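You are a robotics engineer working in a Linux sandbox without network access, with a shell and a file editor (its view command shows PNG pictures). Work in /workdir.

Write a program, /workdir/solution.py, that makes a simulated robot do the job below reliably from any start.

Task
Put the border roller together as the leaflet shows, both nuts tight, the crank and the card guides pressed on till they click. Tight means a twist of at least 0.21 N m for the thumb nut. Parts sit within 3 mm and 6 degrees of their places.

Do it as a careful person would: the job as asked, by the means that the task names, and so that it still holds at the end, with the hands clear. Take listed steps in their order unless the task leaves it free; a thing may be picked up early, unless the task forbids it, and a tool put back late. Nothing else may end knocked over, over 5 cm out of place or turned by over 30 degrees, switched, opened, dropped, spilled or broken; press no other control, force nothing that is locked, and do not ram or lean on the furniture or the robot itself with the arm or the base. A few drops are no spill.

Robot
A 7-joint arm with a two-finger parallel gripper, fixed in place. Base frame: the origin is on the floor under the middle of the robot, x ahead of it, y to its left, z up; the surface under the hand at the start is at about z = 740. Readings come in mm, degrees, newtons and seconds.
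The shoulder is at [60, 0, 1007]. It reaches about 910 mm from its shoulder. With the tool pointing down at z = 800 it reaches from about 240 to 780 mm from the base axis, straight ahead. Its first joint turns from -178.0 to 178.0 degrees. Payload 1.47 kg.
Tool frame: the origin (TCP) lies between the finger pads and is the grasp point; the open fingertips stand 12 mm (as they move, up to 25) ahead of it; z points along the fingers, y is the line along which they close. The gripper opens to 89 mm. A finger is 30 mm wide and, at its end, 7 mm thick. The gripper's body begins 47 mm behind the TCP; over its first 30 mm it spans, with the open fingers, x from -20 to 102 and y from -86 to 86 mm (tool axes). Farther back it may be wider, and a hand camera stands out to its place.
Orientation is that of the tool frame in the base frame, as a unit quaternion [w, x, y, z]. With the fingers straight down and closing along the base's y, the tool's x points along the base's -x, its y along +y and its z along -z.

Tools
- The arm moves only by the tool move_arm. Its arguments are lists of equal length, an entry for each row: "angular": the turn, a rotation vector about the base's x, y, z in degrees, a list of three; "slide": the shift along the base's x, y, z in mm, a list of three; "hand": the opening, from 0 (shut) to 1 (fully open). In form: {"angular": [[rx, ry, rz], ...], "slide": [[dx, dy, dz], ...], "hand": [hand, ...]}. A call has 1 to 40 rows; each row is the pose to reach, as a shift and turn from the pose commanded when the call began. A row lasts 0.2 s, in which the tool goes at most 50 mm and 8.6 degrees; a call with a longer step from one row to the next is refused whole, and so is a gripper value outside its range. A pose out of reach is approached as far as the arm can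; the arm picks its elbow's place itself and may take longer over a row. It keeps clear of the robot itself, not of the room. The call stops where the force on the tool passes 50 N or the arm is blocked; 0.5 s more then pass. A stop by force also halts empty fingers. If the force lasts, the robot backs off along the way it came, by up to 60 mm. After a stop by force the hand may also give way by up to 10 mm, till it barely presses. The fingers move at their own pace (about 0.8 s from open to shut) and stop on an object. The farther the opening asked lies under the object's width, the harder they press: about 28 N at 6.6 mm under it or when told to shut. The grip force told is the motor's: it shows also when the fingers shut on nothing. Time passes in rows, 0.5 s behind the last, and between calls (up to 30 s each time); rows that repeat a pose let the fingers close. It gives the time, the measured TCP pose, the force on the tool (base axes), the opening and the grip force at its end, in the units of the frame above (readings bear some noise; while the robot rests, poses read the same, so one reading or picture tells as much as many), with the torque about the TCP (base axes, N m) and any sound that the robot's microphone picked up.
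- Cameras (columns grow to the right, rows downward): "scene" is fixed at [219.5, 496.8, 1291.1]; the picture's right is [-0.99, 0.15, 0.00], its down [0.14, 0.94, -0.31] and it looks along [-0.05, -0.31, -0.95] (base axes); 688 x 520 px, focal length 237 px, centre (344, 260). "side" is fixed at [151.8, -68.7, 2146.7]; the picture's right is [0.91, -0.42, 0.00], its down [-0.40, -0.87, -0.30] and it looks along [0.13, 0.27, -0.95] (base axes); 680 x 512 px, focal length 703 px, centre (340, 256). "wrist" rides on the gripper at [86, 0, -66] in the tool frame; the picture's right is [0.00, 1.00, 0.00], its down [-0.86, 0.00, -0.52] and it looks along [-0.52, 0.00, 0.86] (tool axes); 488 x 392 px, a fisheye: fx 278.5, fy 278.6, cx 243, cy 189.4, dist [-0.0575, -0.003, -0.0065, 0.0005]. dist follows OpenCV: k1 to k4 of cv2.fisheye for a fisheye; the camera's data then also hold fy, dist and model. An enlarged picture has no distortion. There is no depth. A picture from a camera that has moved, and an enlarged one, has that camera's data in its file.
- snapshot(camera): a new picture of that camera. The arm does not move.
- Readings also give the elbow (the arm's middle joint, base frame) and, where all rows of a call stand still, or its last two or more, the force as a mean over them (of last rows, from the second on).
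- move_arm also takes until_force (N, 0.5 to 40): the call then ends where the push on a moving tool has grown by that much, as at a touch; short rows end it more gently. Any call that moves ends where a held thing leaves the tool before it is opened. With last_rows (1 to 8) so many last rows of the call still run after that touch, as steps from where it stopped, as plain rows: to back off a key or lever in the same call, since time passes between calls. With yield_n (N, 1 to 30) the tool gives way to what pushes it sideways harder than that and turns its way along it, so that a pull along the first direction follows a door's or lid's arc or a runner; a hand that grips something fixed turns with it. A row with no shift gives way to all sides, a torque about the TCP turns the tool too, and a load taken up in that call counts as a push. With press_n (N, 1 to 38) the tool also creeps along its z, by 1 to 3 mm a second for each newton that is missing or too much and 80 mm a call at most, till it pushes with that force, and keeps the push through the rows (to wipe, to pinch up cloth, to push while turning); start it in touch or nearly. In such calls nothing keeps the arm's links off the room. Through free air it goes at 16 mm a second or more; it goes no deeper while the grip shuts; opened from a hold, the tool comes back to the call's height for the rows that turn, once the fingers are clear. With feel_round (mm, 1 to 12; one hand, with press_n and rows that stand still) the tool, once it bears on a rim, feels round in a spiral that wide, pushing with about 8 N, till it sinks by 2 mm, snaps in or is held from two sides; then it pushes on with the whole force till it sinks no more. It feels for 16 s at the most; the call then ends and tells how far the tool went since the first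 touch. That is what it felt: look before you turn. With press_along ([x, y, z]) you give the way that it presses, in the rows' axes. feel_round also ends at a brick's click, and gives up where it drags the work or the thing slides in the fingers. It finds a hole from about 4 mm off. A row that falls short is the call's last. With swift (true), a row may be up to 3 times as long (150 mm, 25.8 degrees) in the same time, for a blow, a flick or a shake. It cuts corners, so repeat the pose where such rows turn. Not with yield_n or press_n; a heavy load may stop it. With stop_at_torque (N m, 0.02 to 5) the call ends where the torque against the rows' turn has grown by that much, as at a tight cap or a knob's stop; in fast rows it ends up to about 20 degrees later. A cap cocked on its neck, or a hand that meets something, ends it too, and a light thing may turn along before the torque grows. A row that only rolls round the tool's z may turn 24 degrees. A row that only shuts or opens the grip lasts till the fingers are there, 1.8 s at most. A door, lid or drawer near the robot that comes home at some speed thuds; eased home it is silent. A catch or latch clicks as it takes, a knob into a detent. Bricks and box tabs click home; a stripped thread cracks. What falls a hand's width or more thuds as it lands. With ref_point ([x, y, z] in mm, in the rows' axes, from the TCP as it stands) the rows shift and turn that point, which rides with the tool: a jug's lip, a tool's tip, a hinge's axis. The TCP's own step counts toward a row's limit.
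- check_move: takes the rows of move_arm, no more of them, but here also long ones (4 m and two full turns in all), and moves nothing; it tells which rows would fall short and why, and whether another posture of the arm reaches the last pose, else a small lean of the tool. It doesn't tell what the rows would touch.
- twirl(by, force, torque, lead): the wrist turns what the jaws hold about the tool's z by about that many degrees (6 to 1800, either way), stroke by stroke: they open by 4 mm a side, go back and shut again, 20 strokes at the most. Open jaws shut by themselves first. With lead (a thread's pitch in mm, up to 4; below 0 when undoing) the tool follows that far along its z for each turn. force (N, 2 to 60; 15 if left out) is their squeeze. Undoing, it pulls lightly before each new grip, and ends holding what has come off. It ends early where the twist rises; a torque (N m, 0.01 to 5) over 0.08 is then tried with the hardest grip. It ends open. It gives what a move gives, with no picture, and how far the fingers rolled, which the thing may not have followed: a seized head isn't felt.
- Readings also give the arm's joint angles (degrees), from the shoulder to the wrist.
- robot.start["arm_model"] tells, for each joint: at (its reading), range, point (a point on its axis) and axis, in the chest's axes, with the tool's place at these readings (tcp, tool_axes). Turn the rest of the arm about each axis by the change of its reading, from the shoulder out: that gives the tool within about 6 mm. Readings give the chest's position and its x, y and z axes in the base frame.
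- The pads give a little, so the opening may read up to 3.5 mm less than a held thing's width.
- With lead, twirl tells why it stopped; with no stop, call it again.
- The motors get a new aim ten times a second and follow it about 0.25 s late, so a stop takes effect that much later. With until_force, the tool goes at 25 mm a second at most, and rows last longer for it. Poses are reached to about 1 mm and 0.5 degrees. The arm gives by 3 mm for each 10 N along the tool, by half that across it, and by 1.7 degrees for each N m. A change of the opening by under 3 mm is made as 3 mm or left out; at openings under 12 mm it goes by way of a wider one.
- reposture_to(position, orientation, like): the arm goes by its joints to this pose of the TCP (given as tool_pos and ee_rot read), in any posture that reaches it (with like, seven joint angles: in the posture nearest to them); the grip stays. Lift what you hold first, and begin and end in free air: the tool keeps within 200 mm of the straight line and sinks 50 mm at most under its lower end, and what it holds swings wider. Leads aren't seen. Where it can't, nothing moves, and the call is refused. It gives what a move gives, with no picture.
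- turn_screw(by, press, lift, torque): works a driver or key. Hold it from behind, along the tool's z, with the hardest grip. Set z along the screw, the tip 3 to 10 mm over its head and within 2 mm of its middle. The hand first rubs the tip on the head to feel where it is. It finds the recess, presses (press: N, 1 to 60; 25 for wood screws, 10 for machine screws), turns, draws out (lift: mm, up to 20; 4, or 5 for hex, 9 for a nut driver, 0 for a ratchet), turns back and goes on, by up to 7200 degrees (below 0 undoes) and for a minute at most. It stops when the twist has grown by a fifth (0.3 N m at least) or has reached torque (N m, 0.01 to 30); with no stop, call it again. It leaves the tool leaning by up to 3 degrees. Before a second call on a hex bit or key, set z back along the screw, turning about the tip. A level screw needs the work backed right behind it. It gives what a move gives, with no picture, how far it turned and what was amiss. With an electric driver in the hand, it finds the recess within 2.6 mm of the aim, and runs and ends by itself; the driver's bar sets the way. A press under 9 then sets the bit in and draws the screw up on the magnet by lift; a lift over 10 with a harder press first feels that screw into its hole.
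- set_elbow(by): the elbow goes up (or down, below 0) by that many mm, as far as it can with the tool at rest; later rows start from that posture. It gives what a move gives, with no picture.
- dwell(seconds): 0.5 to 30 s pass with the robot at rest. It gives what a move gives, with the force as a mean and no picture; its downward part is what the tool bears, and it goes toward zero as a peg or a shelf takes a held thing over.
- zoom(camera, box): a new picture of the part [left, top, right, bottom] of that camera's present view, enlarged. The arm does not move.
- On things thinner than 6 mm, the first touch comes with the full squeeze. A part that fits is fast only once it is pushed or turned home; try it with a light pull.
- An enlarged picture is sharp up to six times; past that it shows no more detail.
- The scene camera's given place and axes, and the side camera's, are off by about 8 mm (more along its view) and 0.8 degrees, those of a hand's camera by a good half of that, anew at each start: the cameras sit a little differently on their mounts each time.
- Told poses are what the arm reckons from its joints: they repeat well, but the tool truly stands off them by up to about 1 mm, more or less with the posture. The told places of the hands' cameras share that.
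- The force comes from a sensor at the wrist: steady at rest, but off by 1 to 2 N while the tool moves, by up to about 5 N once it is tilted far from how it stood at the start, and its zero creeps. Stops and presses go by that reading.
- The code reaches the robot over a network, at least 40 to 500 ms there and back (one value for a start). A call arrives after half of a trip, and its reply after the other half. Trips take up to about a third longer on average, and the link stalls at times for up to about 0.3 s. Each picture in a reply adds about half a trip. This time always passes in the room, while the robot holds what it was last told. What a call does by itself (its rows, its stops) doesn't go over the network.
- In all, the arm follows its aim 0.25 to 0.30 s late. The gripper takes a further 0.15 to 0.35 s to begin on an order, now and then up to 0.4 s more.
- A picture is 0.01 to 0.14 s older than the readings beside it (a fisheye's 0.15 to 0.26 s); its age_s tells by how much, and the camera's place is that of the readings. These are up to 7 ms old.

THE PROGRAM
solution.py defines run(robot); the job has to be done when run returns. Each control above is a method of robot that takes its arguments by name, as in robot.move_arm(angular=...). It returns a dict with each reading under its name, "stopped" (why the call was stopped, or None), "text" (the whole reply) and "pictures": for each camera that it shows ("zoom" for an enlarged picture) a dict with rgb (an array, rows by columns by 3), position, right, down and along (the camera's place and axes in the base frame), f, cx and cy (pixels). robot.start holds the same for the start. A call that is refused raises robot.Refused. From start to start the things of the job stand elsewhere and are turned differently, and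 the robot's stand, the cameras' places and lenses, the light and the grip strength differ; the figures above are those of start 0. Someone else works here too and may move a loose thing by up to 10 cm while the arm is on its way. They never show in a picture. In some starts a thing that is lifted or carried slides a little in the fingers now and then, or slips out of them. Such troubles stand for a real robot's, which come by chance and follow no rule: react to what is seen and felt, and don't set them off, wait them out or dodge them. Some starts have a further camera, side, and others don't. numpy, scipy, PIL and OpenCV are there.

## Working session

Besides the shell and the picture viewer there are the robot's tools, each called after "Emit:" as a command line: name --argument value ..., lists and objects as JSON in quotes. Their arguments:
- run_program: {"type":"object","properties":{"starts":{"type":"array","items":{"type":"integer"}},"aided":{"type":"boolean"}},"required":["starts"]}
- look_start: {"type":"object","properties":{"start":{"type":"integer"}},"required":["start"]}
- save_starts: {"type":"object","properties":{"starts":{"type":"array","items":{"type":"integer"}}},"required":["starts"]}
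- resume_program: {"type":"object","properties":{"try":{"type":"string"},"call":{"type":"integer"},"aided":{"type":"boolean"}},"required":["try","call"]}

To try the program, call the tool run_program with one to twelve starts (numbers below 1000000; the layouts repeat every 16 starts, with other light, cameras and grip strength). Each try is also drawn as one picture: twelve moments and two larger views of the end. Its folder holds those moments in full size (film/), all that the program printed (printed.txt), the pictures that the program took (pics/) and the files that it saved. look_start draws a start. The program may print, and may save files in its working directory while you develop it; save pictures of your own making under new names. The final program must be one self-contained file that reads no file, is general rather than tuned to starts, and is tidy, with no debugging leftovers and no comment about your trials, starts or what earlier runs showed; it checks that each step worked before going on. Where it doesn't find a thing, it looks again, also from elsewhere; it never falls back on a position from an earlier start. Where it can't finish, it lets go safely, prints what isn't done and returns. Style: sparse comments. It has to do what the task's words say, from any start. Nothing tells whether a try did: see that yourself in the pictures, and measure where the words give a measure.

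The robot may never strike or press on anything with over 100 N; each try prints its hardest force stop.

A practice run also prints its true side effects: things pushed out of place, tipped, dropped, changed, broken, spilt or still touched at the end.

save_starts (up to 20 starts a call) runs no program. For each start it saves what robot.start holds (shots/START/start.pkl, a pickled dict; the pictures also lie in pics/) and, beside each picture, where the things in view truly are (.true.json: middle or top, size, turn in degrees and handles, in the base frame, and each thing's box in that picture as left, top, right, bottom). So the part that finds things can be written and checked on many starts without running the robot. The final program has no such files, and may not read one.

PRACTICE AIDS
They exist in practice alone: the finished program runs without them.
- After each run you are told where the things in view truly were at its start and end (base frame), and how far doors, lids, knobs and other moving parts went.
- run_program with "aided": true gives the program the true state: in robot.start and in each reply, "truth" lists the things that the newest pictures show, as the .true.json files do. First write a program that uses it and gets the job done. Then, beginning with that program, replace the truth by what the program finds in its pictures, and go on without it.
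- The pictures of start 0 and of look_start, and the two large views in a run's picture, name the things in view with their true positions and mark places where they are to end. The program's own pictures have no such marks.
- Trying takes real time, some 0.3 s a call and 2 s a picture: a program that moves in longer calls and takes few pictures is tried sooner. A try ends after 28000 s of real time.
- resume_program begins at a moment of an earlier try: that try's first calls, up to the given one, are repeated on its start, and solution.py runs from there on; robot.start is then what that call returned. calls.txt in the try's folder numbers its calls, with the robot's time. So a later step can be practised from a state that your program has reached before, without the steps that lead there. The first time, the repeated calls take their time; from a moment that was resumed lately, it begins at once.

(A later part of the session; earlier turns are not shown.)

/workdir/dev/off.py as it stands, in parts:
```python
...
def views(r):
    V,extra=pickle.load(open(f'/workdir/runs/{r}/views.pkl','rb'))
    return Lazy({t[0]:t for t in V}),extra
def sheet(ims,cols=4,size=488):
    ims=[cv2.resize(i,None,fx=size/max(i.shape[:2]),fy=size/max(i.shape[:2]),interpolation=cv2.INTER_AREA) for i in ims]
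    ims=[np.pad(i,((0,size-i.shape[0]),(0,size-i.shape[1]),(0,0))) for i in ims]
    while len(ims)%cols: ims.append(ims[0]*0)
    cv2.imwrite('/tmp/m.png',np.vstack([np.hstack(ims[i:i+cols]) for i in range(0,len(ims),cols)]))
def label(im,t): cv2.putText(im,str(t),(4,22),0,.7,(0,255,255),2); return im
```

```bash
cd /workdir/dev; cat p4_find.py; cat p8_job.py
```

```text
# ---------------------------------------------------------------- finding parts by their colour

def disc(radius):
    return cv2.getStructuringElement(cv2.MORPH_ELLIPSE, (2 * radius + 1,) * 2)


def closed(mask, radius):
    return cv2.morphologyEx(mask.astype(np.uint8), cv2.MORPH_CLOSE, disc(radius))


def mat_grey(pixels):
    """The colour of the mat: the darkest grey that is widespread."""
    pixels = pixels[np.ptp(pixels, axis=1) < 0.36 * pixels.max(1)]
    level = np.log(pixels.mean(1))
    for middle in np.arange(3.4, 5.5, 0.04):
        if np.sum(np.abs(level - middle) < 0.15) > 0.2 * len(level):
            return np.median(pixels[np.abs(level - middle - 0.15) < 0.3], axis=0)
    return np.full(3, 100, np.float32)


def colour_masks(smooth, seen, grey):
    """Sort pixels by their colour against the mat's."""
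    h, s, v = cv2.split(cv2.cvtColor(smooth / grey, cv2.COLOR_RGB2HSV))
    lit = v > 0.22
    dy, dx = np.gradient(np.log(smooth.mean(2) + 25))
    (yy, xy), xx = np.gradient(dy), np.gradient(dx, axis=1)
    spots = np.clip((xx + yy) / 2 - np.hypot((xx - yy) / 2, xy) - 0.002, 0, 0.006) * ((s < 0.3) & (v > 0.4))
    spots = cv2.GaussianBlur(spots, (0, 0), 4)
    pits = cv2.GaussianBlur(v, (0, 0), 1.5)
    pits = (pits < 0.62 * cv2.morphologyEx(pits, cv2.MORPH_CLOSE, disc(7))).astype(np.uint8)
    plain = cv2.erode((((s < 0.25) | ~lit) & (v < 1.6)).astype(np.uint8), disc(8))
    _, _, stats, centres = cv2.connectedComponentsWithStats(pits)
    knobs = np.zeros_like(pits)
    for (_, _, w, d, area), (x, y) in zip(stats[1:], centres[1:].round().astype(int)):
        if area > 20 and max(w, d) < 15 and plain[y, x]:
            cv2.circle(knobs, (x, y), 16, 1, -1)
    yellow = lit & (h > 33.5) & (h < 70) & (s > np.where(smooth.max(2) > 235, 0.24, 0.42))
    white, black = (s < 0.17) & (v > 1.55), (v < 0.58) & ((s < 0.25) | ~lit)
    masks = {
        'seen': seen,
        'knob': knobs > 0,
        'purple': lit & (h > 258) & (h < 322) & (s > 0.22),
        'lilac': lit & (h > 255) & (h < 335) & (s > np.where(v > 1.2, 0.07, 0.16)),
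        'red': lit & ((h < 15) | (h > 352)) & (s > 0.55),
        'teal': lit & (h > 160) & (h < 210) & (s > 0.3),
        'aqua': lit & (h > 150) & (h < 215) & (s > np.where(v > 1.2, 0.12, 0.22)),
        'yellow': yellow,
        'brass': closed(yellow, 6),
        'wood': lit & (h > 12) & (h < 33.5) & (s > 0.35),
        'white': white,
        'ivory': closed(white, 5),
        'chalk': white & (np.hypot(dx, dy) < 0.008),
        'black': black,
        'soot': closed(black, 4),
        'mat': (s < 0.17) & (v > 0.55) & (v < 1.38),
        'dotted': cv2.erode(spots, disc(3)) > max(4e-4, 3 * np.median(np.r_[spots[seen], 0]))}
    return {name: (mask & seen).astype(np.uint8) for name, mask in masks.items()}


class Chart:
    """A view redrawn on a level plane just over the floor, one pixel to the mm, and sorted by colour."""

    def __init__(self, view, floor, screens=()):
        self.view, self.floor, self.screens, self.height = view, floor, screens, floor + 10
        self.eye = view.frame[:3, 3]
        middle = view.onto(view.c, self.height)[:2]
        spread = view.onto(np.array(list(product((0, 0.5, 1), repeat=2))) * view.size, self.height)[:, :2]
        self.corner = np.maximum(spread.min(0), middle - 500).round()
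        size = ((np.minimum(spread.max(0), middle + 500) - self.corner) // 4 * 4 + 4).astype(int)
        grid = self.place(np.dstack(np.meshgrid(np.arange(size[0]), np.arange(size[1]))))
        pixels, coarse = view.project(grid), grid[2::4, 2::4]
        hidden = view.blocked(coarse.reshape(-1, 3), screens).reshape(coarse.shape[:2]).astype(np.uint8)
        self.seen = view.shows(pixels) & (cv2.dilate(hidden, disc(1)).repeat(4, 0).repeat(4, 1) == 0)
        grain = np.linalg.norm([*middle, self.height] - self.eye) / view.f[0]
        self.rgb = view.sample(cv2.GaussianBlur(view.rgb.astype(np.float32), (0, 0), 0.4 / grain), pixels)
        smooth = cv2.GaussianBlur(self.rgb, (0, 0), 1.0)
        self.grey = mat_grey(smooth[self.seen][::7] + 1)
        self.masks = colour_masks(smooth, self.seen, self.grey)

    def place(self, cells):
        return np.concatenate([cells + self.corner, np.full((*np.shape(cells)[:-1], 1), self.height)], -1)

    def cells(self, points):
        d = points - self.eye
        return self.eye[:2] + d[..., :2] * (self.height - self.eye[2]) / np.minimum(d[..., 2:], -1) - self.corner

    def shadow(self, shape, T, corner=(0, 0), size=None, depth=np.inf):
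        """The pixels that a shape covers, or those of its corners that lie within a depth from its top."""
        mask = np.zeros(self.seen.shape if size is None else (size, size), np.uint8)
        lowest = apply(T, shape.vertices)[:, 2].max() - depth
        for solid in shape.solids:
            points = apply(T, solid)
            cells = self.cells(points[points[:, 2] > lowest]) - corner
            if len(cells):
                cv2.fillConvexPoly(mask, cv2.convexHull((cells * 16).astype(np.int32)), 1, shift=4)
        return mask

    def room(self, colour, points):
        """How far a colour reaches round each of these points."""
        room = cv2.distanceTransform(np.pad(closed(self.masks[colour], 2), 1), cv2.DIST_L2, 3)
        cells = (self.cells(points).round().astype(int) + 1).clip(0, np.array(room.shape[::-1]) - 1)
        return room[cells[:, 1], cells[:, 0]]

    def showing(self, colours, points):
        """Which points lie on a line of sight that shows one of these colours."""
        mask = np.pad(closed(np.any([self.masks[colour] for colour in colours], axis=0), 2), 1)
        cells = (self.cells(points).round().astype(int) + 1).clip(0, np.array(mask.shape[::-1]) - 1)
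        return mask[cells[..., 1], cells[..., 0]]

    def erase(self, colours, shape, T):
        for colour in colours:
            self.masks[colour] &= 1 - cv2.dilate(self.shadow(shape, T), disc(1))

    def holds(self, thing):
        """Whether all of a thing's place is in view."""
        cells = self.cells(apply(thing.T, thing.kind.shape.vertices)).round().astype(int)
        return ((cells >= 0) & (cells < self.seen.shape[::-1])).all() and self.seen[cells[:, 1], cells[:, 0]].all()

    def guesses(self, kind, signed, blob):
        """Poses at rest whose outline suits a blob of colour, best first."""
        x, y, w, h = blob
        centre, half = np.array([x + w // 2, y + h // 2]), int(1.5 * kind.coloured.radius) + 10
        margin = half + 8
        window = np.pad(signed, margin + 1)[y:y + h + 2 * margin, x:x + w + 2 * margin]
        found, stride = [], 6 if kind.coloured.radius > 40 else 12
        for rest, R in enumerate(kind.rests):
            round_from_above = kind.spin is not None and abs(R[2] @ kind.spin) > 0.9
            for yaw in range(0, 1 if round_from_above else 180 if len(kind.twins) > 1 and not rest else 360, stride):
                T = kind.lying(rot(Z, yaw) @ R, [*(centre + self.corner), self.floor])
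                T = shifted(T, [*(centre - self.cells(apply(T, kind.coloured.middle))), 0])
                inside = self.shadow(kind.coloured, T, centre - half, 2 * half + 1)
                rim = cv2.dilate(inside, disc(5)) - cv2.dilate(inside, disc(1))
                if kind is FEED and rest in (1, 2):  # in the shade, white is as grey as the mat
                    inside = self.shadow(kind.coloured, T, centre - half, 2 * half + 1, 12)
                stencil = (inside / max(inside.sum(), 1) - rim / max(rim.sum(), 1)).astype(np.float32) / 2
                _, score, _, at = cv2.minMaxLoc(cv2.matchTemplate(window, stencil, cv2.TM_CCORR))
                shift = np.add(at, (x, y)) - 9 - centre
                shift = shift * (self.eye[2] - apply(T, kind.coloured.middle)[2]) / (self.eye[2] - self.height)
                found.append((score, rest, yaw, shifted(T, [*shift, 0])))
        found.sort(key=lambda g: -g[0] - 0.12 * (g[1] == 0))
        best = [next(guess for guess in found if guess[1] == 0)]
        for guess in found:
            if guess[0] > found[0][0] - 0.15 and all(
                    other[1] != guess[1] or abs(wrap(other[2] - guess[2])) > 40 for other in best):
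                best.append(guess)
        return [(score, T) for score, _, _, T in best if score > 0.4][:6]

    def blobs(self, kind, mask):
        """Patches of colour, with their holes filled, that are of about this kind's size."""
        sizes = np.sort(kind.coloured.high - kind.coloured.low)
        (least, most), mask = np.array([0.15 if kind is FEED else 0.35, 21]) * sizes[0] * sizes[2], closed(mask, 1)
        outlines = cv2.findContours(mask, cv2.RETR_EXTERNAL, cv2.CHAIN_APPROX_SIMPLE)[0]
        if kind is BASE:
            outlines = [cv2.convexHull(outline) for outline in outlines]
        for outline in outlines:
            if cv2.contourArea(outline) < most:
                cv2.drawContours(mask, [outline], 0, 1, -1)
        _, labels, stats, _ = cv2.connectedComponentsWithStats(cv2.morphologyEx(mask, cv2.MORPH_OPEN, disc(1)))
        return [labels == i for i in 1 + np.flatnonzero((stats[1:, 4] > least) & (stats[1:, 4] < most))]

    def find(self, kind, least=0.25):
        """The things of a kind that lie in view."""
        things, blobs = [], []
        for colour in kind.colour.split():
            blobs += [(blob, blob) for blob in self.blobs(kind, self.masks[colour])
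                      if all((blob & other).sum() < 0.88 * (blob | other).sum() for other, _ in blobs)]
        while blobs:
            (blob, whole), fits = blobs.pop(), []
            signed = np.where(blob, 1, np.where(whole, 0.3, np.where(self.seen, -1, -0.2))).astype(np.float32)
            around = (cv2.dilate(whole.astype(np.uint8), disc(14)) > 0) & ~whole
            lifts = [0] + [CRADLE] * (kind in (PLAIN, DOTTED)) + [-MAT] * int(self.masks['mat'][around].mean() < 0.5)
            for (score, T), lift in product(self.guesses(kind, signed, cv2.boundingRect(blob.astype(np.uint8))), lifts):
                ray = kind.middle(T) - self.eye
                T, share = fit([self.view], kind.shape, shifted(T, ray * lift / ray[2]), LYING, 5, self.screens)
                fits.append((share * score * (0.9 if kind.rest_of(T)[0] else 1), share, T))
            merit, share, T = max(fits, key=lambda f: f[0], default=(0, 0, None))
            if merit > 0.15 and kind.lookalikes():
                T, better = fit_part([self.view], kind, T, LYING, 4, self.screens)
                merit *= better / share
            if merit > least:
                things.append(Thing(kind, T, merit))
                rest = blob & (cv2.dilate(self.shadow(kind.shape, T), disc(3)) == 0)
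                if rest.sum() < 0.9 * blob.sum():
                    blobs += [(part, whole) for part in self.blobs(kind, rest.astype(np.uint8))]
        return things

    def find_leaflet(self, origin, toward):
        """The leaflet's pose, from its white foot on the mat."""
        signed = np.pad((self.masks['white'].astype(np.float32) - self.masks['mat'])[1:-1, 1:-1], 1)
        stencil = np.full((14, 122), -1, np.float32)
        stencil[7:, 8:-8] = 1
        grid = np.dstack([*np.meshgrid(np.arange(-520.0, 520, 4), np.arange(300.0, 900, 4)), np.zeros((150, 260))])
        found = []
        for yaw in np.arange(-50, 51, 1.5) + toward - 90:
            T = pose([*origin[:2], self.floor], rot(Z, yaw))
            match = cv2.matchTemplate(self.view.sample(signed, self.cells(apply(T, grid))), stencil, cv2.TM_CCORR)
            _, score, _, (i, j) = cv2.minMaxLoc(match)
            found.append((score / stencil.size, T @ pose(grid[j + 7, i + 61] - 2 * (X + Y))))
        score, T = max(found, key=lambda f: f[0])
        return T if score > 0.5 else None


def tumbled(charts, kind, centre, radius, obstacles):
    """Poses, at any tilt, that put a part where the charts agree on its colour; the likeliest first."""
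    pitch, anchor = max(2.5, kind.coloured.radius / 13), kind.coloured.balls[0][0]
    span = np.arange(-radius, radius, pitch)
    grid = centre + np.stack(np.meshgrid(span, span, np.arange(0, 130, pitch), indexing='ij'), -1)
    votes = np.pad(np.mean([chart.showing(kind.colour.split(), grid) for chart in charts], axis=0), 30)
    places = np.argwhere(votes > 0.6)
    places = places[np.argsort(-uniform_filter(votes, 3)[tuple(places.T)])[:1500]]
    if not len(places):
        return []
    skin, strides = kind.coloured.skin, np.array(votes.strides) // votes.itemsize
    skin, found = skin[np.linspace(0, len(skin) - 1, 60).astype(int)] - anchor, []
    for i, yaw in product(range(64), range(0, 360, 24)):
        R = rot(Z, yaw) @ rot(Y, np.degrees(np.arccos((i + 0.5) / 32 - 1))) @ rot(Z, 137.5 * i)
        score = votes.ravel()[(places @ strides)[:, None] + (skin @ R.T / pitch).round().astype(int) @ strides].mean(1)
        found.append((score.max(), pose(grid[tuple(places[score.argmax()] - 30)] - R @ anchor, R)))
    best = []
    for _, T in sorted(found, key=lambda f: -f[0]):
        if len(best) < (300 if kind is CRANK else 100) and kind.bottom(T) > centre[2] - 12 and (
                T[2, 2] > -0.1 or kind not in (PADS, TOP)) and not buried(kind, T, obstacles, 0.5) and all(
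                (np.array(kind.miss(T, other)) > (8, 14)).any() for other in best):
            best.append(T)
    return best


def best_fits(views, kind, starts, screens):
    """Fits from many rough poses, and from round the better ones again; the best first."""
    fits = []
    for _ in range(3):
        fits += [fit(views, kind.shape, T, (6, 6, 6, 15, 15, 15), 6, screens) for T in starts]
        fits.sort(key=lambda f: -f[1])
        starts = [about(kind.middle(T), rot(axis, 14 * side)) @ T if turning else shifted(T, 7 * side * axis)
                  for T, _ in fits[:4] for axis, side, turning in product(T[:3, :3].T, SIDES, (0, 1))]
    return fits


def touching(points, obstacles, margin):
    for shape, T in obstacles:
        near = points[((points - apply(T, shape.middle)) ** 2).sum(1) < (shape.radius + margin) ** 2]
        if len(near) and shape.touches(apply(inv(T), near), margin):
            return True
    return False


def buried(kind, T, obstacles, core):
    """Whether the core of a part, at that share of its size, runs into something."""
    return touching(kind.middle(T) * (1 - core) + apply(T, kind.shape.skin) * core, obstacles, -2)
# ---------------------------------------------------------------- the job

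TWIST, PITCH = 0.28, 1.25


@dataclass
class Step:
    """A part and its pose on the base.

    entry: how far short of that pose it first meets anything.
    proud: how far short of it the part stands before it is pressed or screwed home.
    """
    kind: Kind
    place: np.ndarray
    entry: float
    proud: float = 0.0

    @property
    def way(self):
        return X if self.kind is CRANK else Z

    def poses(self):
        """The poses, all as good as each other, that the fingers can bring the part to."""
        T = shifted(self.place, self.proud * self.way)
        return [T @ turn(X, 90 * side) for side in SIDES] if self.kind is CRANK else self.kind.variants(T)


def on_posts(kind, x, y, z, proud=0.0):
    return Step(kind, pose((x, y, z)), POST_TOP - z - proud, proud)


UPPER, LID, AXLE = DECK + BLOCK, DECK + 2 * BLOCK, NOTCH + 5.7
STEPS = [
    *(on_posts(BLOCKS, i * POST_X, 0, DECK) for i in SIDES),
    Step(PLAIN, pose((0, 0, DECK + AXLE)), 12),
    *(Step(kind, pose((0, j * 54, DECK - SLOT)), SLOT) for kind, j in ((FEED, -1), (EXIT, 1))),
    *(Step(GUIDES, pose((x, -54, DECK - SLOT + TABLE)), 3, 2.7) for x, _ in GUIDE_HOLES),
    *(on_posts(BLOCKS, i * POST_X, 0, UPPER) for i in SIDES),
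    Step(DOTTED, pose((0, 0, UPPER + AXLE)), 12),
    *(on_posts(PADS, i * POST_X, 0, LID) for i in SIDES),
    on_posts(TOP, 0, 0, LID + PAD),
    *(on_posts(NUTS, i * POST_X, i * POST_Y, LID + PAD + BRIDGE, 8) for i in SIDES),
    Step(CRANK, pose((65, 0, UPPER + AXLE), rot(X, -90)), 16)]


class Job(Handler):
    def __init__(self, robot):
        super().__init__(robot)
        self.brought = self.kept = False

    def way(self, step):
        return self.base[:3, :3] @ step.way

    def place_for(self, step, grip, width):
        """The easiest tool pose that mounts the part with this grip, and its cost."""
        obstacles = self.obstacles()
        poses = [self.base @ T @ grip for T in step.poses() if (T @ grip)[2, 2] < 0]
        return self.easiest(poses, (0, 15, step.entry + 8, step.entry + 30),
                            lambda T: self.clear(T, width + 7, 0.3, obstacles))

    def play(self, kind):
        """How a mounted part stands off its place, in the base's axes."""
        place = next(T for mounted, T in self.mounted if mounted is kind)
        T = self.base @ place
        view = self.arm.view_of(apply(T, rect(86, 44, TABLE) if kind is FEED else along_x(rod(13, 40, 81))), 5)
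        screens = [screen for screen in self.fixed() + self.in_hand() if screen[0] is not kind.shape]
        found, share = fit([view], kind.shape, T, (1.5, 1.5, 0.2, 0.1, 0.1, 0.7), 2.5, screens)
        log('play', round(share, 2), offset(T, found))
        note(kind, [view], found, 'play')
        return inv(self.base) @ found @ inv(place) if share > 0.4 else np.eye(4)

    def line_up(self, step, goal, aside):
        """Hold the part just short of its goal on the base; returns the tool pose that takes it there."""
        arm, spin = self.arm, step.kind.spin
        for _ in range(3):
            self.check_held()
            if not self.check_base():
                raise Mishap('the base is not where it was')
            play = self.play(FEED) if step.kind is GUIDES else self.play(DOTTED) if step.kind is CRANK else np.eye(4)
            if spin is not None:
                R = (inv(self.base) @ arm.T @ self.held.T)[:3, :3]
                goal = pose(goal[:3, 3], swing(R @ spin, goal[:3, :3] @ spin) @ R)
            tool, way = self.base @ play @ goal @ inv(self.held.T), self.way(step)
            sight = (tool @ self.held.T)[:3, 3] - apply(tool, arm.mount[:3])
            tool = shifted(tool, aside * unit(sight - way * (sight @ way)))
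            hover = shifted(tool, (step.entry + 6) * way)
            far, turned = apart(arm.T, hover)
            if turned > 25 or not self.clear(tool, arm.width, -0.8, self.fixed()):
                raise Mishap(f'the {step.kind.name} sits badly in the fingers')
            arm.settle(hover)
            if far < 4 and turned < 3:
                break
        return tool

    def bring(self, step):
        """Carry the part to just short of its place; returns the pose on the base that it is to take."""
        arm, way = self.arm, self.way(step)
        tool, _ = self.place_for(step, inv(self.held.T), arm.width)
        if tool is None:
            raise Mishap(f'the {step.kind.name} sits badly in the fingers')
        hover = shifted(tool, (step.entry + 8) * way)
        above = max(0, self.floor + POST_TOP + 8 - self.held.kind.bottom(hover @ self.held.T))
        self.travel(shifted(hover, above * Z))
        if above > 1 and arm.feel(-above * Z, 6):
            raise Mishap('something is in the way')
        return inv(self.base) @ tool @ self.held.T

    def seat(self, step, goal):
        """Slide the part home, feeling for the way in where it catches."""
        arm = self.arm

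        def short():
            return (arm.T[:3, 3] - tool[:3, 3]) @ way

        for aside in (0, 1.2, -1.2, 2.4, -2.4):
            tool, way = self.line_up(step, goal, aside), self.way(step)
            log('hover', aside, offset(tool, shifted(arm.T, -short() * way)))
            arm.feel(-(short() + (1 if step.kind is GUIDES else 3)) * way, 12)
            log('seat', short(), arm.force, arm.sounds)
            if short() > 1.2 and step.kind is GUIDES:
                arm.feel(-3 * way, 8, 1.5)
                log('again', short(), arm.force)
            elif short() > 2:
                arm.rows([arm.T] * 3, press_n=10, feel_round=2.5, press_along=(-way).tolist())
                log('felt', short(), arm.force, said(arm.reading))
                if 2 < short() < step.entry - 2:
                    arm.feel(-(short() + 3) * way, 12)
                    log('on', short())
            if short() < {GUIDES: 1.2, NUTS: 2, CRANK: 2}.get(step.kind, 3.5):
                if step.kind is CRANK and 'snap' not in arm.sounds and not arm.feel(-6 * way, 18, 1.5):
                    if 'snap' not in arm.sounds:
                        raise Mishap('the crank met no shaft')
                if arm.force @ way > 4:
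                    arm.rows([shifted(arm.T, min(0.25 * arm.force @ way, 3) * way)] * 2)
                return
            arm.line(shifted(arm.T, (step.entry + 8 - short()) * way), 6)
        raise Mishap(f'the {step.kind.name} does not go into its place')

    def press(self, step):
        """Push a guide or the crank home with the shut fingers."""
        arm, way, T = self.arm, self.way(step), self.base @ step.place
        if step.kind is GUIDES:
            poses = [grip_pose(apply(T, 16 * Z), rot(Z, a) @ X, -Z, 0, 0) for a in range(0, 360, 15)]
        else:
            poses = [grip_pose(apply(T, 30 * X), side * way, -Z, 0, 5) for side in SIDES]
        obstacles, back = self.obstacles(), (step.entry + step.proud + 5) * way
        poses = [shifted(P, back) for P in poses]
        start, _ = self.easiest(poses, (0, 40, 80), lambda P: self.clear(P, 0, 4, obstacles))
        if start is None:
            raise Mishap(f'there is no room to press the {step.kind.name}')
        self.travel(shifted(start, 80 * Z))
        arm.jaws(0)
        arm.go(start)
        arm.settle(start)
        for force in (10, 18, 26):
            arm.feel(-((arm.T[:3, 3] - start[:3, 3] + back) @ way + 10) * way, force, 2.5)
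            short = (arm.T[:3, 3] - start[:3, 3] + back) @ way
            log('press', short, arm.sounds)
            if 'snap' in arm.sounds or short < -3:
                break
        arm.line(shifted(arm.T, 10 * way), 5)
        arm.rise(50)
        if 'snap' not in arm.sounds and not -1.5 < short < 1:
            raise Mishap(f'the {step.kind.name} did not click')

    def tighten(self, step):
        """Spin a nut down its post until the twist rises."""
        arm = self.arm
        grip, width = NUTS.grips[0]
        if self.held is None:
            tool, _ = self.place_for(step, grip, width)
            if tool is None:
                raise Mishap('there is no room to turn the thumb nut')
            self.travel(shifted(tool, 30 * Z), width + 12)
            arm.settle(shifted(tool, 30 * Z))
            arm.feel(-33 * Z, 4)
        home = (self.base @ step.place @ grip)[2, 3]
        self.held = arm.gripped = stopped = None
        for _ in range(6):
            stopped = arm.call('twirl', by=1800, force=20, torque=TWIST, lead=PITCH)
            log('twirl', arm.T[2, 3] - home, said(arm.reading))
            if stopped or arm.T[2, 3] < home - 6:
                break
        arm.opening = arm.width / FULL_WIDTH
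        self.let_go(width + 14)
        self.check_base()
        if 'torque asked' not in (stopped or '') or not self.sits(step, near=True, home=True):
            raise Mishap('the thumb nut is not tight')

    def seen_at(self, step, view, lift):
        """The part's pose and the share of its edges found, sought at a distance short of its place."""
        kind, T = step.kind, self.base @ shifted(step.place, lift * step.way)
        starts = [T @ turn(X, a) for a in range(-90, 91, 15)] if kind is CRANK else [T]
        loose = (1.5, 1.5, 2.5, 3, 3, 3)
        return max((fit([view], kind.shape, P, loose, 3, self.fixed()) for P in starts), key=lambda f: f[1])

    def sits(self, step, near, home=False):
        """Whether the part is seen in its place, or ready to be pressed or screwed home."""
        kind, T = step.kind, self.base @ step.place
        for yaw in ([None] if near else []) + [140, 230, 40]:
            if yaw is not None:
                self.arm.jaws(FULL_WIDTH)
                self.travel(self.vantage(kind.middle(T), 200, self.bearing(T[:3, 3]) + yaw, 55))
            view = self.arm.view_of(apply(T, kind.shape.vertices), 12)
            slack = 0 if home else step.entry - 4 if kind is CRANK else step.proud
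            found, share = max((self.seen_at(step, view, lift) for lift in np.arange(0, slack + 2, 4)),
                               key=lambda f: f[1])
            off = apply(inv(self.base), found[:3, 3]) - step.place[:3, 3]
            off -= step.way * np.clip(off @ step.way, 0, slack)
            colour = self.shows_colour(view, kind, found)
            log('sits', yaw, share, colour, off, kind.miss(found, T)[1])
            note(kind, [view], found, 'sits')
            if kind is DOTTED and stub_contrast([view], found) <= max(1, stub_contrast([view], found @ turn(Z, 180))):
                log('stub', stub_contrast([view], found), stub_contrast([view], found @ turn(Z, 180)))
                continue
            outlined = share > (0.58 if kind in (DOTTED, CRANK) else 0.7)
            coloured = colour > (0.24 if kind in (BLOCKS, CRANK) else 0.6)
            straight = kind is CRANK or kind.miss(found, T)[1] < 5 + slack
            if outlined and coloured and straight and np.linalg.norm(off) < 2.5:
                return True
        return False

    def mount(self, step):
        arm, kind, self.brought = self.arm, step.kind, False
        if self.held is None:
            self.fetch(kind, [self.place_for(step, *grip)[1] for grip in kind.grips])
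        goal, self.brought = self.bring(step), True
        arm.sounds.clear()
        self.seat(step, goal)
        if kind is not NUTS:
            self.let_go(arm.width + 7)
            if 'snap' not in arm.sounds and not self.sits(step, near=True):
                raise Mishap(f'the {kind.name} is not in its place')

    def fasten(self, step):
        if step.kind is NUTS:
            self.tighten(step)
        elif step.kind in (GUIDES, CRANK) and 'snap' not in self.arm.sounds:
            self.press(step)

    def get_clear(self, step):
        """Draw back from whatever the hand was at, and see whether it still holds its part."""
        arm = self.arm
        arm.gripped = None
        if self.held:
            width = arm.width
            arm.rows([arm.T] * 4)
            if min(width, arm.width) < self.held_width - min(6, self.held_width / 2):
                self.held = None
                if arm.width > 4:
                    self.set_down()
            elif step.kind is CRANK and reach(arm.T @ self.held.T, self.base @ step.place) < step.entry + 3:
                arm.feel((step.entry + 5) * self.way(step), 10)
        height = self.floor + POST_TOP + 70 - arm.T[2, 3]
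        for _ in range(3):
            if height > 0 and arm.feel(height * Z, 15) and self.held:
                self.held = None
                arm.jaws(arm.width + 10)
            height = min(self.floor + POST_TOP + 68 - arm.T[2, 3], height)
        if self.held:
            arm.gripped = arm.width

    def recover(self, step):
        """Draw back and take stock; returns whether the step's part has come to its place anyhow."""
        arm = self.arm
        where = arm.T[:3, 3]
        self.get_clear(step)
        if not self.held:
            arm.jaws(FULL_WIDTH)
        self.refind_base()
        if self.held:
            self.kept, self.brought = self.brought and not self.kept, False
            if not self.kept:
                self.put_aside()
            return False
        self.lost_at = where
        if self.brought and self.sits(step, near=False):
            return True
        self.look_round(where)
        if np.linalg.norm((where - self.base[:3, 3])[:2]) < 170:
            self.search_near(step.kind, self.base[:3, 3])
        return False

    def do(self, step):
        """One step of the leaflet, taken up again after mishaps."""
        self.arm.sounds.clear()
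        self.searches, self.kept = 0, False
        for attempt in range(12):
            try:
                if not (attempt and self.recover(step)):
                    self.mount(step)
                self.fasten(step)
                self.mounted.append((step.kind, step.place))
                return
            except Mishap as mishap:
                log('MISHAP', mishap, [f.name for f in traceback.extract_tb(mishap.__traceback__)][1:])
                print(f'With the {step.kind.name}: {mishap}.')
        raise Stuck(f'the {step.kind.name} could not be mounted')

    def get_ready(self):
        for attempt in range(4):
            try:
                return self.survey(self.calibrate(attempt))
            except Mishap as mishap:
                log('MISHAP', mishap)
                print(f'Looking over the bench: {mishap}.')
                self.arm.rise(self.floor + 200 - self.arm.T[2, 3])
        raise Stuck('the bench could not be measured')

    def withdraw(self):
        """Leave the hand empty and well over the bench."""
        arm = self.arm
        if self.held:
            try:
                self.get_clear(STEPS[len(self.mounted)])
                if self.held:
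                    self.put_aside()
            except Mishap:
                self.set_down()
        arm.rise(self.floor + 220 - arm.T[2, 3])


def run(robot):
    job = Job(robot)
    try:
        job.get_ready()
        for step in STEPS:
            job.do(step)
        print('The border roller is assembled.')
    except Exception as trouble:
        print(f'Stopped: {trouble}. Not done:', ', '.join(step.kind.name for step in STEPS[len(job.mounted):]))
    job.withdraw()
```

```bash
cd /workdir/runs; ls 045_start191; tail -40 045_start191/log.txt; echo; tail -50 045_start195/log.txt
```

```text
calls.txt
film
film.png
log.txt
notes.pkl
pics
printed.txt
solution.py
start.pkl
state0.pkl
state1.pkl
state2.pkl
state3.pkl
views.pkl
   106 examine bearing block [0.81, 0.97] (0, 6.691102012782163e-05) [306.44 514.74 758.13]
   110 take 0 0.99 [-0.13  0.55  0.   -0.   -0.    0.17] [306.05 515.15 758.13]
   113 gripped 50.0 [-0.46 -0.1   0.18  0.03 -0.11 -0.08]
   119 held [ 0.07 -0.22 -0.37  0.    0.06 -0.12] 0.98 0.98 [ 0.21 -0.24 -0.52  0.04 -0.05 -0.11]
   120 base 0.83 [-0.05 -0.01  0.03 -0.    0.   -0.  ]
   121 hover 0 [0.2  0.07 0.   0.11 0.04 0.23]
   122 seat 0.48 [-1.5 -4.7  5.7] []
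   126 sits None 0.98 0.36 [-0.15  0.27  0.9 ] 0.5
STEP 2 plain roller 126 58
   131 examine plain roller [0.88, 0.88] (0, 6.415244042735192e-05) [689.62 143.53 764.63]
   134 take 0 0.82 [ 0.48 -0.11  0.94  0.41  0.   -0.04] [689.37 143.95 765.58]
   137 gripped 25.2 [-0.14  0.24 -0.12 -0.05 -0.11 -0.03]
   143 held [ 0.2  -0.31 -0.08 -0.   -0.14  0.03] 0.93 0.93 [ 0.22 -0.31 -0.08 -0.01 -0.2   0.03]
   144 base 0.74 [-0.14 -0.08 -0.06 -0.01  0.01  0.06]
   147 hover 0 [-0.29  0.46  0.   -0.21  0.12 -0.15]
   148 seat 0.23 [-2.4 -0.8  4.4] []
   152 sits None 0.97 0.93 [-0.39  1.45  0.64] 0.24
STEP 3 feed table 152 65
   158 examine feed table [0.9, 0.58, 0.9] (0, 0.2601834409971898) [436.06 476.17 766.8 ]
   163 take 0 0.93 [ 0.19 -0.01 -1.17 -0.24  0.1  -0.1 ] [435.94 476.38 765.63]
   168 gripped 44.0 [ 0.35  0.21  0.35  0.05  0.25 -0.12]
   170 STOP move_arm stopped in row 6: the held thing left the tool; the commanded pose is now the measured one [435.3, 475.9, 927.5] 32.8
   170 HEARD thud
   170 MISHAP the part slipped out of the fingers ['mount', 'bring', 'travel', 'go', 'line', 'rows', 'call']
   175 base 0.73 [-0.31  0.87  0.01 -0.    0.   -0.1 ]
Traceback (most recent call last):
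  File "solution.py", line 2351, in run
    j.do(step)
    ~~~~^^^^^^
  File "solution.py", line 2240, in do
    self.mount(step)
    ~~~~~~~~~~^^^^^^
  File "solution.py", line 2175, in mount
    self.fetch(kind, [self.place_for(step, *grip)[1] for grip in kind.grips])
    ~~~~~~~~~~^^^^^^^^^^^^^^^^^^^^^^^^^^^^^^^^^^^^^^^^^^^^^^^^^^^^^^^^^^^^^^^
  File "solution.py", line 1787, in fetch
    thing = self.next_thing(kind)
  File "solution.py", line 1718, in next_thing
    raise Stuck(f'no {kind.name} is to be had')
<run_path>.Stuck: no feed table is to be had

STEP 4 exit table 203 78
   208 examine exit table [0.85, 0.85] (0, 5.034609498036951) [137.06 639.94 763.04]
   213 take 0 1.0 [ 0.13  0.29 -0.02 -0.01 -0.24  0.09] [136.79 639.8  763.01]
   217 gripped 43.9 [-0.23 -0.4  -0.22  0.18  0.07 -0.01]
   222 held [ 0.32  0.    0.25 -0.01 -0.56  0.23] 0.95 0.68 [-0.66  0.71  2.31 -0.38 -0.29  0.12]
   223 base 0.71 [-0.12 -0.59  0.06 -0.01 -0.01  0.01]
   226 hover 0 [ 1.04 -0.07  0.01  0.1  -0.08  0.13]
   227 seat 2.23 [-2.1 -3.4  8.9] []
   228 felt 2.03 [-2.5  7.   4.8] the tool went since the first touch: [-2.0, -2.0, -0.1] {'the tool went since the first touch': [-2.0, -2.0, -0.1]}
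   229 on 2.03
   233 sits None 1.0 0.98 [ 0.67 -0.08  0.26] 0.25
STEP 5 card guide 233 84
   238 examine card guide [0.99, 0.99] (0, 1.1675179017869926e-05) [606.48 340.64 752.74]
   242 moved? 0.2 [-3.    3.06  1.31  0.14 -0.    0.  ]
   247 examine card guide [0.3] (0, 1.7075472925031877e-06) [606.92 339.32 752.74]
   253 examine card guide [0.97, 0.97] (0, 8.009106731400786e-06) [386.1  518.31 752.74]
   259 take 0 1.0 [ 0.01 -0.01  0.15 -0.03  0.01  0.  ] [385.96 518.38 752.75]
   263 gripped 13.6 [ 0.16 -0.57  0.14 -0.19 -0.14  0.06]
   269 held [-0.18  0.17 -0.12  0.   -0.   -0.03] 0.89 0.9 [-0.11  0.17 -0.32  0.02  1.88 -0.03]
   270 base 0.63 [-0.26  0.84  0.06 -0.01 -0.    0.03]
   271 play 0.79 [-0.05  0.12  0.23 -0.01  0.01 -0.05]
   273 hover 0 [ 0.19  0.2  -0.09  0.09 -0.14  0.  ]
   274 seat -0.35 [-0.5 -0.4  3.6] []
   277 sits None 1.0 1.0 [ 0.86 -0.6   0.  ] 0.33
   283 press 0.5 ['snap']
STEP 6 card guide 285 95
   289 examine card guide [0.98, 0.98] (0, 1.7075472925031877e-06) [587.25 429.04 752.74]
   293 take 0 0.96 [ 0.01  0.69 -0.05 -0.26  0.    0.  ] [586.69 428.59 752.75]
   301 no grip 16.3
   307 examine card guide [0.99, 0.99] (0, 3.7215130446689415e-06) [587.79 430.02 752.74]
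   307 no grasp
   353 stray 0.88 [587.36 429.63 752.58] (0, 3.8308728774581744)
   356 examine card guide [0.99, 1.0] (0, 2.4148365394514667e-06) [587.57 429.69 752.74]
   356 no grasp
   418 stray 0.84 [587.6  429.72 752.91] (0, 3.4377304915203415)
Traceback (most recent call last):
  File "solution.py", line 2351, in run
    j.do(step)
    ~~~~^^^^^^
  File "solution.py", line 2240, in do
    self.mount(step)
    ~~~~~~~~~~^^^^^^
  File "solution.py", line 2175, in mount
    self.fetch(kind, [self.place_for(step, *grip)[1] for grip in kind.grips])
    ~~~~~~~~~~^^^^^^^^^^^^^^^^^^^^^^^^^^^^^^^^^^^^^^^^^^^^^^^^^^^^^^^^^^^^^^^
  File "solution.py", line 1787, in fetch
    thing = self.next_thing(kind)
  File "solution.py", line 1718, in next_thing
    raise Stuck(f'no {kind.name} is to be had')
<run_path>.Stuck: no card guide is to be had
```

```bash
cd /workdir/dev; cat > /tmp/a.py <<'E'
import sys; sys.path.insert(0,'/workdir/dev')
from plan import *
V,ex=views('045_start191')
ks=[k for k in V.keys() if k>=170]
print(ks)
sheet([label(V[k].rgb[...,::-1].copy(),k) for k in ks[:24]],6,320)
E
OMP_NUM_THREADS=1 python3 /tmp/a.py; cat p2_parts.py
```

```text
[175, 178, 182, 185, 187, 190, 193, 196, 199, 202, 205, 208, 212, 215, 218, 222, 225, 228, 232, 236, 239, 243, 246, 249, 253, 257, 260, 262, 265, 268, 271, 274, 277, 279, 282, 284, 287, 290, 292, 294, 297, 301, 304, 307, 311, 314, 317, 321, 324, 327, 331, 334, 337, 341]
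# ---------------------------------------------------------------- the kit

SIDES = (-1, 1)
POST_X, POST_Y, POST_TOP = 55.0, 17.0, 105.0
DECK, BLOCK, NOTCH, PAD, BRIDGE, TABLE, SLOT = 18.0, 26.5, 15.0, 8.0, 12.0, 40.0, 7.0
MAT, CRADLE = 6.0, 7.5
LYING = (6, 6, 1.5, 2, 2, 8)


def finger_reach(width):
    """How far the fingertips stand ahead of the TCP."""
    return np.sqrt(55 ** 2 - (width / 2 - 8.9) ** 2) - 29.8


@lru_cache(None)
def hand_shape(width, whole):
    tip, solids = finger_reach(width), []
    for side in SIDES:
        for half, corners in (
                (15, [(0, 0), (7, 0), (7, 17), (0, 17)]),
                (15, [(0, 16), (13, 16), (14, 37), (0, 37)]),
                (18, [(2, 36), (15, 36), (46, 62), (52, 80), (36, 90), (-2, 72)])):
            solids.append(np.array([[x, side * (width / 2 + out), tip - back]
                                    for out, back in corners for x in (-half, half)]))
    if not whole:
        return Shape(solids + [box(70, 130, -120, -42)])
    solids += [np.vstack([rect(46, 100, -49), rect(58, 106, -85), rect(78, 96, -150)]),
               box(84, 112, -250, -150, corner=38), box(26, 46, -144, -83, (-45, 0)), box(36, 32, -96, -48, (87, 0)),
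               np.vstack([rect(24, 14, -75, (84, 0)), rect(24, 14, -132, (38, 0))])]
    return Shape(solids)


def hand(width, whole=True):
    """The gripper at an opening: whole, or only what can hide things from its camera."""
    return hand_shape(round(width), whole)


def grip_pose(point, closing, approach, width, depth, aside=0.0):
    """The tool pose that has `point` at `depth` behind the fingertips and `aside` of the pads' middle."""
    R = np.column_stack([np.cross(closing, approach), closing, approach])
    return pose(np.asarray(point, float) - R @ [aside, 0, finger_reach(width) - depth], R)


def patch(*ranges):
    return np.array(list(product(*(np.linspace(a, b, int((b - a) / 1.5) + 1) for a, b in ranges))))


class Kind:
    """A kind of part.

    colour: the names of the colour masks in which it shows.
    rests: the directions that can point up when it lies still, the one that it is taken from first.
    faces: (closing axis, width, points between the two faces) for any grip that only moves it.
    grips: (point, closing axis, approach, width, depth) for the grips that it is mounted with.
    mirror, spin: whether half a turn about z leaves it the same; the axis that it is round about.
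    coloured: the one solid that bears the colour, if not all do.
    topple: how far short of a better rest it may be let go, as it then tips over by itself.
    """

    def __init__(self, name, shape, colour, rests, faces=(), grips=(), mirror=True, spin=None, coloured=None, topple=0):
        self.name, self.shape, self.colour = name, shape, colour
        self.faces, self.spin, self.topple = faces, spin, topple
        self.coloured = shape if coloured is None else Shape([shape.solids[coloured]])
        self.twins = [np.eye(4), turn(Z, 180)] if mirror else [np.eye(4)]
        normals = -ConvexHull(np.vstack(shape.solids)).equations[:, :3]
        ups = [up if spin is not None else normals[(normals @ up).argmax()] for up in rests]
        self.rests = [swing(up, Z) for up in ups]
        self.grips = [(grip_pose(point, side * closing, approach, width, depth), width)
                      for point, closing, approach, width, depth in grips for side in SIDES]

    def lookalikes(self):
        """Sets of moves that lead to poses whose outline is easily taken for the true one's."""
        if self.spin is None or not self.spin[0]:
            return []
        return [[pose(shift * Y, rot(Z, yaw)) for shift, yaw in product((0, -3, 3), (0, -4, 4))],
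                [pose(shift * X) for shift in (0, -7, 7)]]

    def tidy(self, T):
        """The same placing, with a round part spun so that its y axis lies level."""
        if self.spin is None or abs(T[2, :3] @ self.spin) > 0.9:
            return T
        up = T[2, :3] - self.spin * (T[2, :3] @ self.spin)
        wanted = Z if self.spin[0] else X
        return T @ turn(self.spin, np.degrees(np.arctan2(np.cross(wanted, up) @ self.spin, wanted @ up)))

    def variants(self, T):
        T = self.tidy(T)
        if self.spin is not None and abs(T[2, :3] @ self.spin) > 0.9:
            return [T @ turn(self.spin, a) for a in range(0, 360, 20)]
        return [T @ S for S in self.twins]

    def rest_of(self, T):
        """The nearest rest, the twin of the pose that is nearest to it, and the tilt from it."""
        tilt, rest, k = min((angle((self.tidy(T) @ S)[2, :3], R[2]), i, k)
                            for i, R in enumerate(self.rests) for k, S in enumerate(self.twins))
        return rest, self.tidy(T) @ self.twins[k], tilt

    def better_rests(self, rest):
        """The rests, a quarter turn from this one, that come before it."""
        return [i for i in range(rest) if angle(self.rests[i][2], self.rests[rest][2]) < 120]

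    def release(self, now, rest):
        """How the part is held when it is let go on its way from one rest to another."""
        return self.rests[rest] @ rot(unit(np.cross(self.rests[now][2], self.rests[rest][2])), self.topple)

    @lru_cache(None)
    def passing_grips(self, up, floor, then):
        """Grips that clear the floor both as the part lies and as it is laid down: (cost, grip, width).

        `up` and `then` point up at these two times, in the part's axes; `floor` is the floor's place along `up`.
        """
        ups, options = np.array([up, then]), []
        floors = np.array([floor, (self.shape.vertices @ ups[1]).min()])
        for rank, (closing, width, points) in enumerate(self.faces):
            if abs(ups[0] @ closing) > 0.45 or (abs(ups[1] @ closing) > 0.2 and up != then):
                continue
            down = -unit(ups[0] - closing * (ups[0] @ closing))
            for side, lean, zone in product(SIDES, range(-65, 66, 5), (range(-6, 7, 2), (-14, -12), (12, 14))):
                approach = rot(closing, lean) @ down
                R = np.column_stack([np.cross(side * closing, approach), side * closing, approach])
                tilts = np.degrees(np.arctan2(ups @ R[:, 0], -ups @ approach))
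                if tilts.min() < -33 or tilts.max() > 66:
                    continue
                depth, aside = np.array(list(product(range(-2, 13), zone))).T
                tips = points.mean(0) + depth[:, None] * approach - aside[:, None] * R[:, 0]
                local = (points - tips[:, None]) @ R
                worth = np.mean((np.abs(local[..., 0]) < 14.5) & (local[..., 2] < -0.5), axis=1) - np.abs(aside) / 200
                worth *= (tips @ ups.T - 15 * np.abs(ups @ R[:, 0]) - floors).min(1) > 1.2
                k = len(worth) - 1 - worth[::-1].argmax()
                grip = grip_pose(points.mean(0), side * closing, approach, width, depth[k], aside[k])
                if worth[k] > 0.2 and not self.shape.touches(apply(grip, hand(width + 2).skin), 0):
                    cost = np.abs(tilts).sum() / 25 + max(0, -tilts.min() - 20) / 8 + 3 * max(0, 0.7 - worth[k])
                    cost += abs(aside[k]) / 20 + 2 * min(rank, 3) * (self in (GUIDES, CRANK))
                    options.append((cost, grip, width))
        return options

    def lying(self, R, place):
        """The pose, turned by R, with the part's middle over a place on a surface."""
        middle = R @ self.shape.middle
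        return pose(np.asarray(place) - [middle[0], middle[1], (self.shape.vertices @ R[2]).min()], R)

    def middle(self, T):
        return apply(T, self.shape.middle)

    def bottom(self, T):
        return apply(T, self.shape.vertices)[:, 2].min()

    def miss(self, T, goal):
        """The distance and angle between two poses, symmetry aside."""
        if self.spin is None:
            return min(((reach(T, goal), apart(T @ S, goal)[1]) for S in self.twins), key=lambda m: m[1])
        return reach(T, goal), min(angle((T @ S)[:3, :3] @ self.spin, goal[:3, :3] @ self.spin) for S in self.twins)


def holes(radius, z, places):
    return [(ring(radius, z, at), Z) for at in places]


def table_kind(name, colour, lines):
    solids = [box(86, 44, TABLE - 5.1, TABLE)] + [box(5, 36.2, 0, TABLE - 5.1, (i * 36, 0)) for i in SIDES]
    faces = [(Y, 44, patch((-20, 20), (0, 0), (34.5, 40))), (X, 77, patch((0, 0), (-18, 18), (0, 30)))]
    faces += [(Y, 36, patch((i * 36 - 2.5, i * 36 + 2.5), (0, 0), (0, 30))) for i in SIDES]
    faces += [(Z, 40, patch((i * 36 - 2.5, i * 36 + 2.5), (-18, 18), (20, 20))) for i in SIDES]
    return Kind(name, Shape(solids, lines, creased=True), colour, [Z, X + 0.13 * Z, Y + 0.11 * Z, -Z], faces,
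                [((0, 0, TABLE), Y, -Z, 44, 9)])


def roller_kind(name, colour, stub):
    solids = [rod(13, -46, 46, bevels=(0.8, 0.8)), rod(5, -64, 64, bevels=(0.5, 0.5))]
    if stub:
        solids.append(rod(3.9, 64, 81, bevels=(0, 1.2)))
    return Kind(name, Shape([along_x(s) for s in solids]), colour, [Z], [(Y, 26, patch((-25, 25), (0, 0), (0, 0)))],
                [((0, 0, 0), Y, -Z, 26, 7)], mirror=not stub, spin=X, coloured=0)


POSTS = [(0, j * POST_Y) for j in SIDES]
CORNERS = [(i * POST_X, j * POST_Y) for i in SIDES for j in SIDES]
GUIDE_HOLES = [(i * 24, 0) for i in SIDES]

BASE = Kind('base', Shape(
    [box(140, 176, 0.6, DECK, corner=4.4, bevel=0.5)]
    + [rod(3.9, DECK, POST_TOP if x * y > 0 else 89.4, (x, y), (0, 1.2)) for x, y in CORNERS],
    [(rect(6.2, 37.3, DECK, (i * 36, j * 54)), Z) for i in SIDES for j in SIDES]
    + [(rect(120.4, 5.2, DECK + 0.2, (0, -82.6)), Z)]), 'purple lilac', [Z], mirror=False, coloured=0)
BLOCKS = Kind('bearing block', Shape(
    [box(16.2, 50.2, 0, NOTCH)] + [box(16.2, 19.7, NOTCH, 25, (0, j * 15.25)) for j in SIDES],
    holes(4.5, 25, POSTS)), 'yellow brass', [Z, X, Y, -Z],
    [(Y, 50, patch((-8, 8), (0, 0), (0, 26))), (X, 16, patch((0, 0), (-25, 25), (0, 26))),
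     (Z, 26, patch((-8, 8), (-25, 25), (13, 13)))],
    [((0, 0, BLOCK), Y, -Z, 50, 8.5)])
PADS = Kind('pressure pad', Shape([box(16, 50, 0, PAD, bevel=1)], holes(4.4, PAD - 1, POSTS)), 'red', [Z, X],
            [(Y, 50, patch((-8, 8), (0, 0), (0, 7))), (X, 16, patch((0, 0), (-25, 25), (0, 7)))],
            [((0, 0, PAD), Y, -Z, 50, 6.5)], topple=40)
TOP = Kind('top bridge', Shape([box(130, 50, 0, BRIDGE, corner=4.3, bevel=1.1)], holes(4.5, BRIDGE - 1.1, CORNERS)),
           'purple lilac', [Z], [(Y, 50, patch((-25, 25), (0, 0), (0, 11)))], [((0, 0, BRIDGE), Y, -Z, 50, 9.5)])
FEED = table_kind('feed table', 'white chalk ivory', holes(3.2, TABLE, GUIDE_HOLES))
EXIT = table_kind('exit table', 'teal aqua', [])
PLAIN = roller_kind('plain roller', 'black soot', stub=False)
DOTTED = roller_kind('dotted roller', 'dotted', stub=True)
NUTS = Kind('thumb nut', Shape(
    [rod(8.5, 0, 8.3), rod(15.25, 8.3, 18.3, bevels=(1.4, 1.4))], holes(4.75, 18.3, [(0, 0)])),
    'black knob', [Z, X, -Z], [(Y, 30, patch((0, 0), (0, 0), (9, 17)))], [((0, 0, 18), Y, -Z, 30, 10)],
    mirror=False, spin=Z)
GUIDES = Kind('card guide', Shape(
    [rod(6.92, 0, 15.9, bevels=(0.5, 0.5)), rod(2.9, -5.7, 0, bevels=(1, 0))]), 'yellow', [X, -Z],
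    [(Y, 14, patch((0, 0), (0, 0), (0.7, 15.3))), (Z, 22, patch((-3, 3), (-3, 3), (5.1, 5.1)))],
    mirror=False, spin=Z, topple=30)
GUIDES.grips = [(grip_pose((-5.5, 0, 10.5), -Y, rot(Y, -65) @ -X, 14, 0, -15), 14)]
CRANK = Kind('crank', Shape(
    [along_x(s) for s in (rod(9, 0, 16), np.vstack([rod(9, 16, 23), rod(8.9, 16, 23, (40, 0))]),
                          rod(8.9, 23, 55, (40, 0), (0, 2)))], [(along_x(ring(4.3, 0)), -X)]),
    'purple lilac', [Z, -Z],
    [(Y, 58, patch((10, 32), (20, 20), (0, 0))), (Y, 18, patch((28, 52), (40, 40), (0, 0))),
     (X, 23, patch((11.5, 11.5), (-6, 6), (-6, 6))), (X, 39, patch((35.5, 35.5), (34, 46), (-6, 6)))]
    + [(rot(X, a) @ Y, 18, patch((28, 52), (40, 40), (0, 0))) for a in range(30, 180, 30)],
    [((26, 20, 0), Y, side * Z, 58, 6.5) for side in SIDES], mirror=False, coloured=2)

KIT = {BLOCKS: 4, PADS: 2, TOP: 1, FEED: 1, EXIT: 1, PLAIN: 1, DOTTED: 1, NUTS: 2, GUIDES: 2, CRANK: 1}
LEAFLET = Shape([np.array([[i * 222, y, z] for i in SIDES for y, z in ((-4, 0), (148, 265), (203, 0))])])


class Thing:
    def __init__(self, kind, T, merit=0.0):
        self.kind, self.T, self.merit = kind, T, merit
        self.sure, self.felt = True, -np.inf

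    @property
    def middle(self):
        return self.kind.middle(self.T)

    def raised(self, view, by):
        """The pose that looks the same in a view but lies higher."""
        ray = self.middle - view.frame[:3, 3]
        return shifted(self.T, ray * by / ray[2])
```

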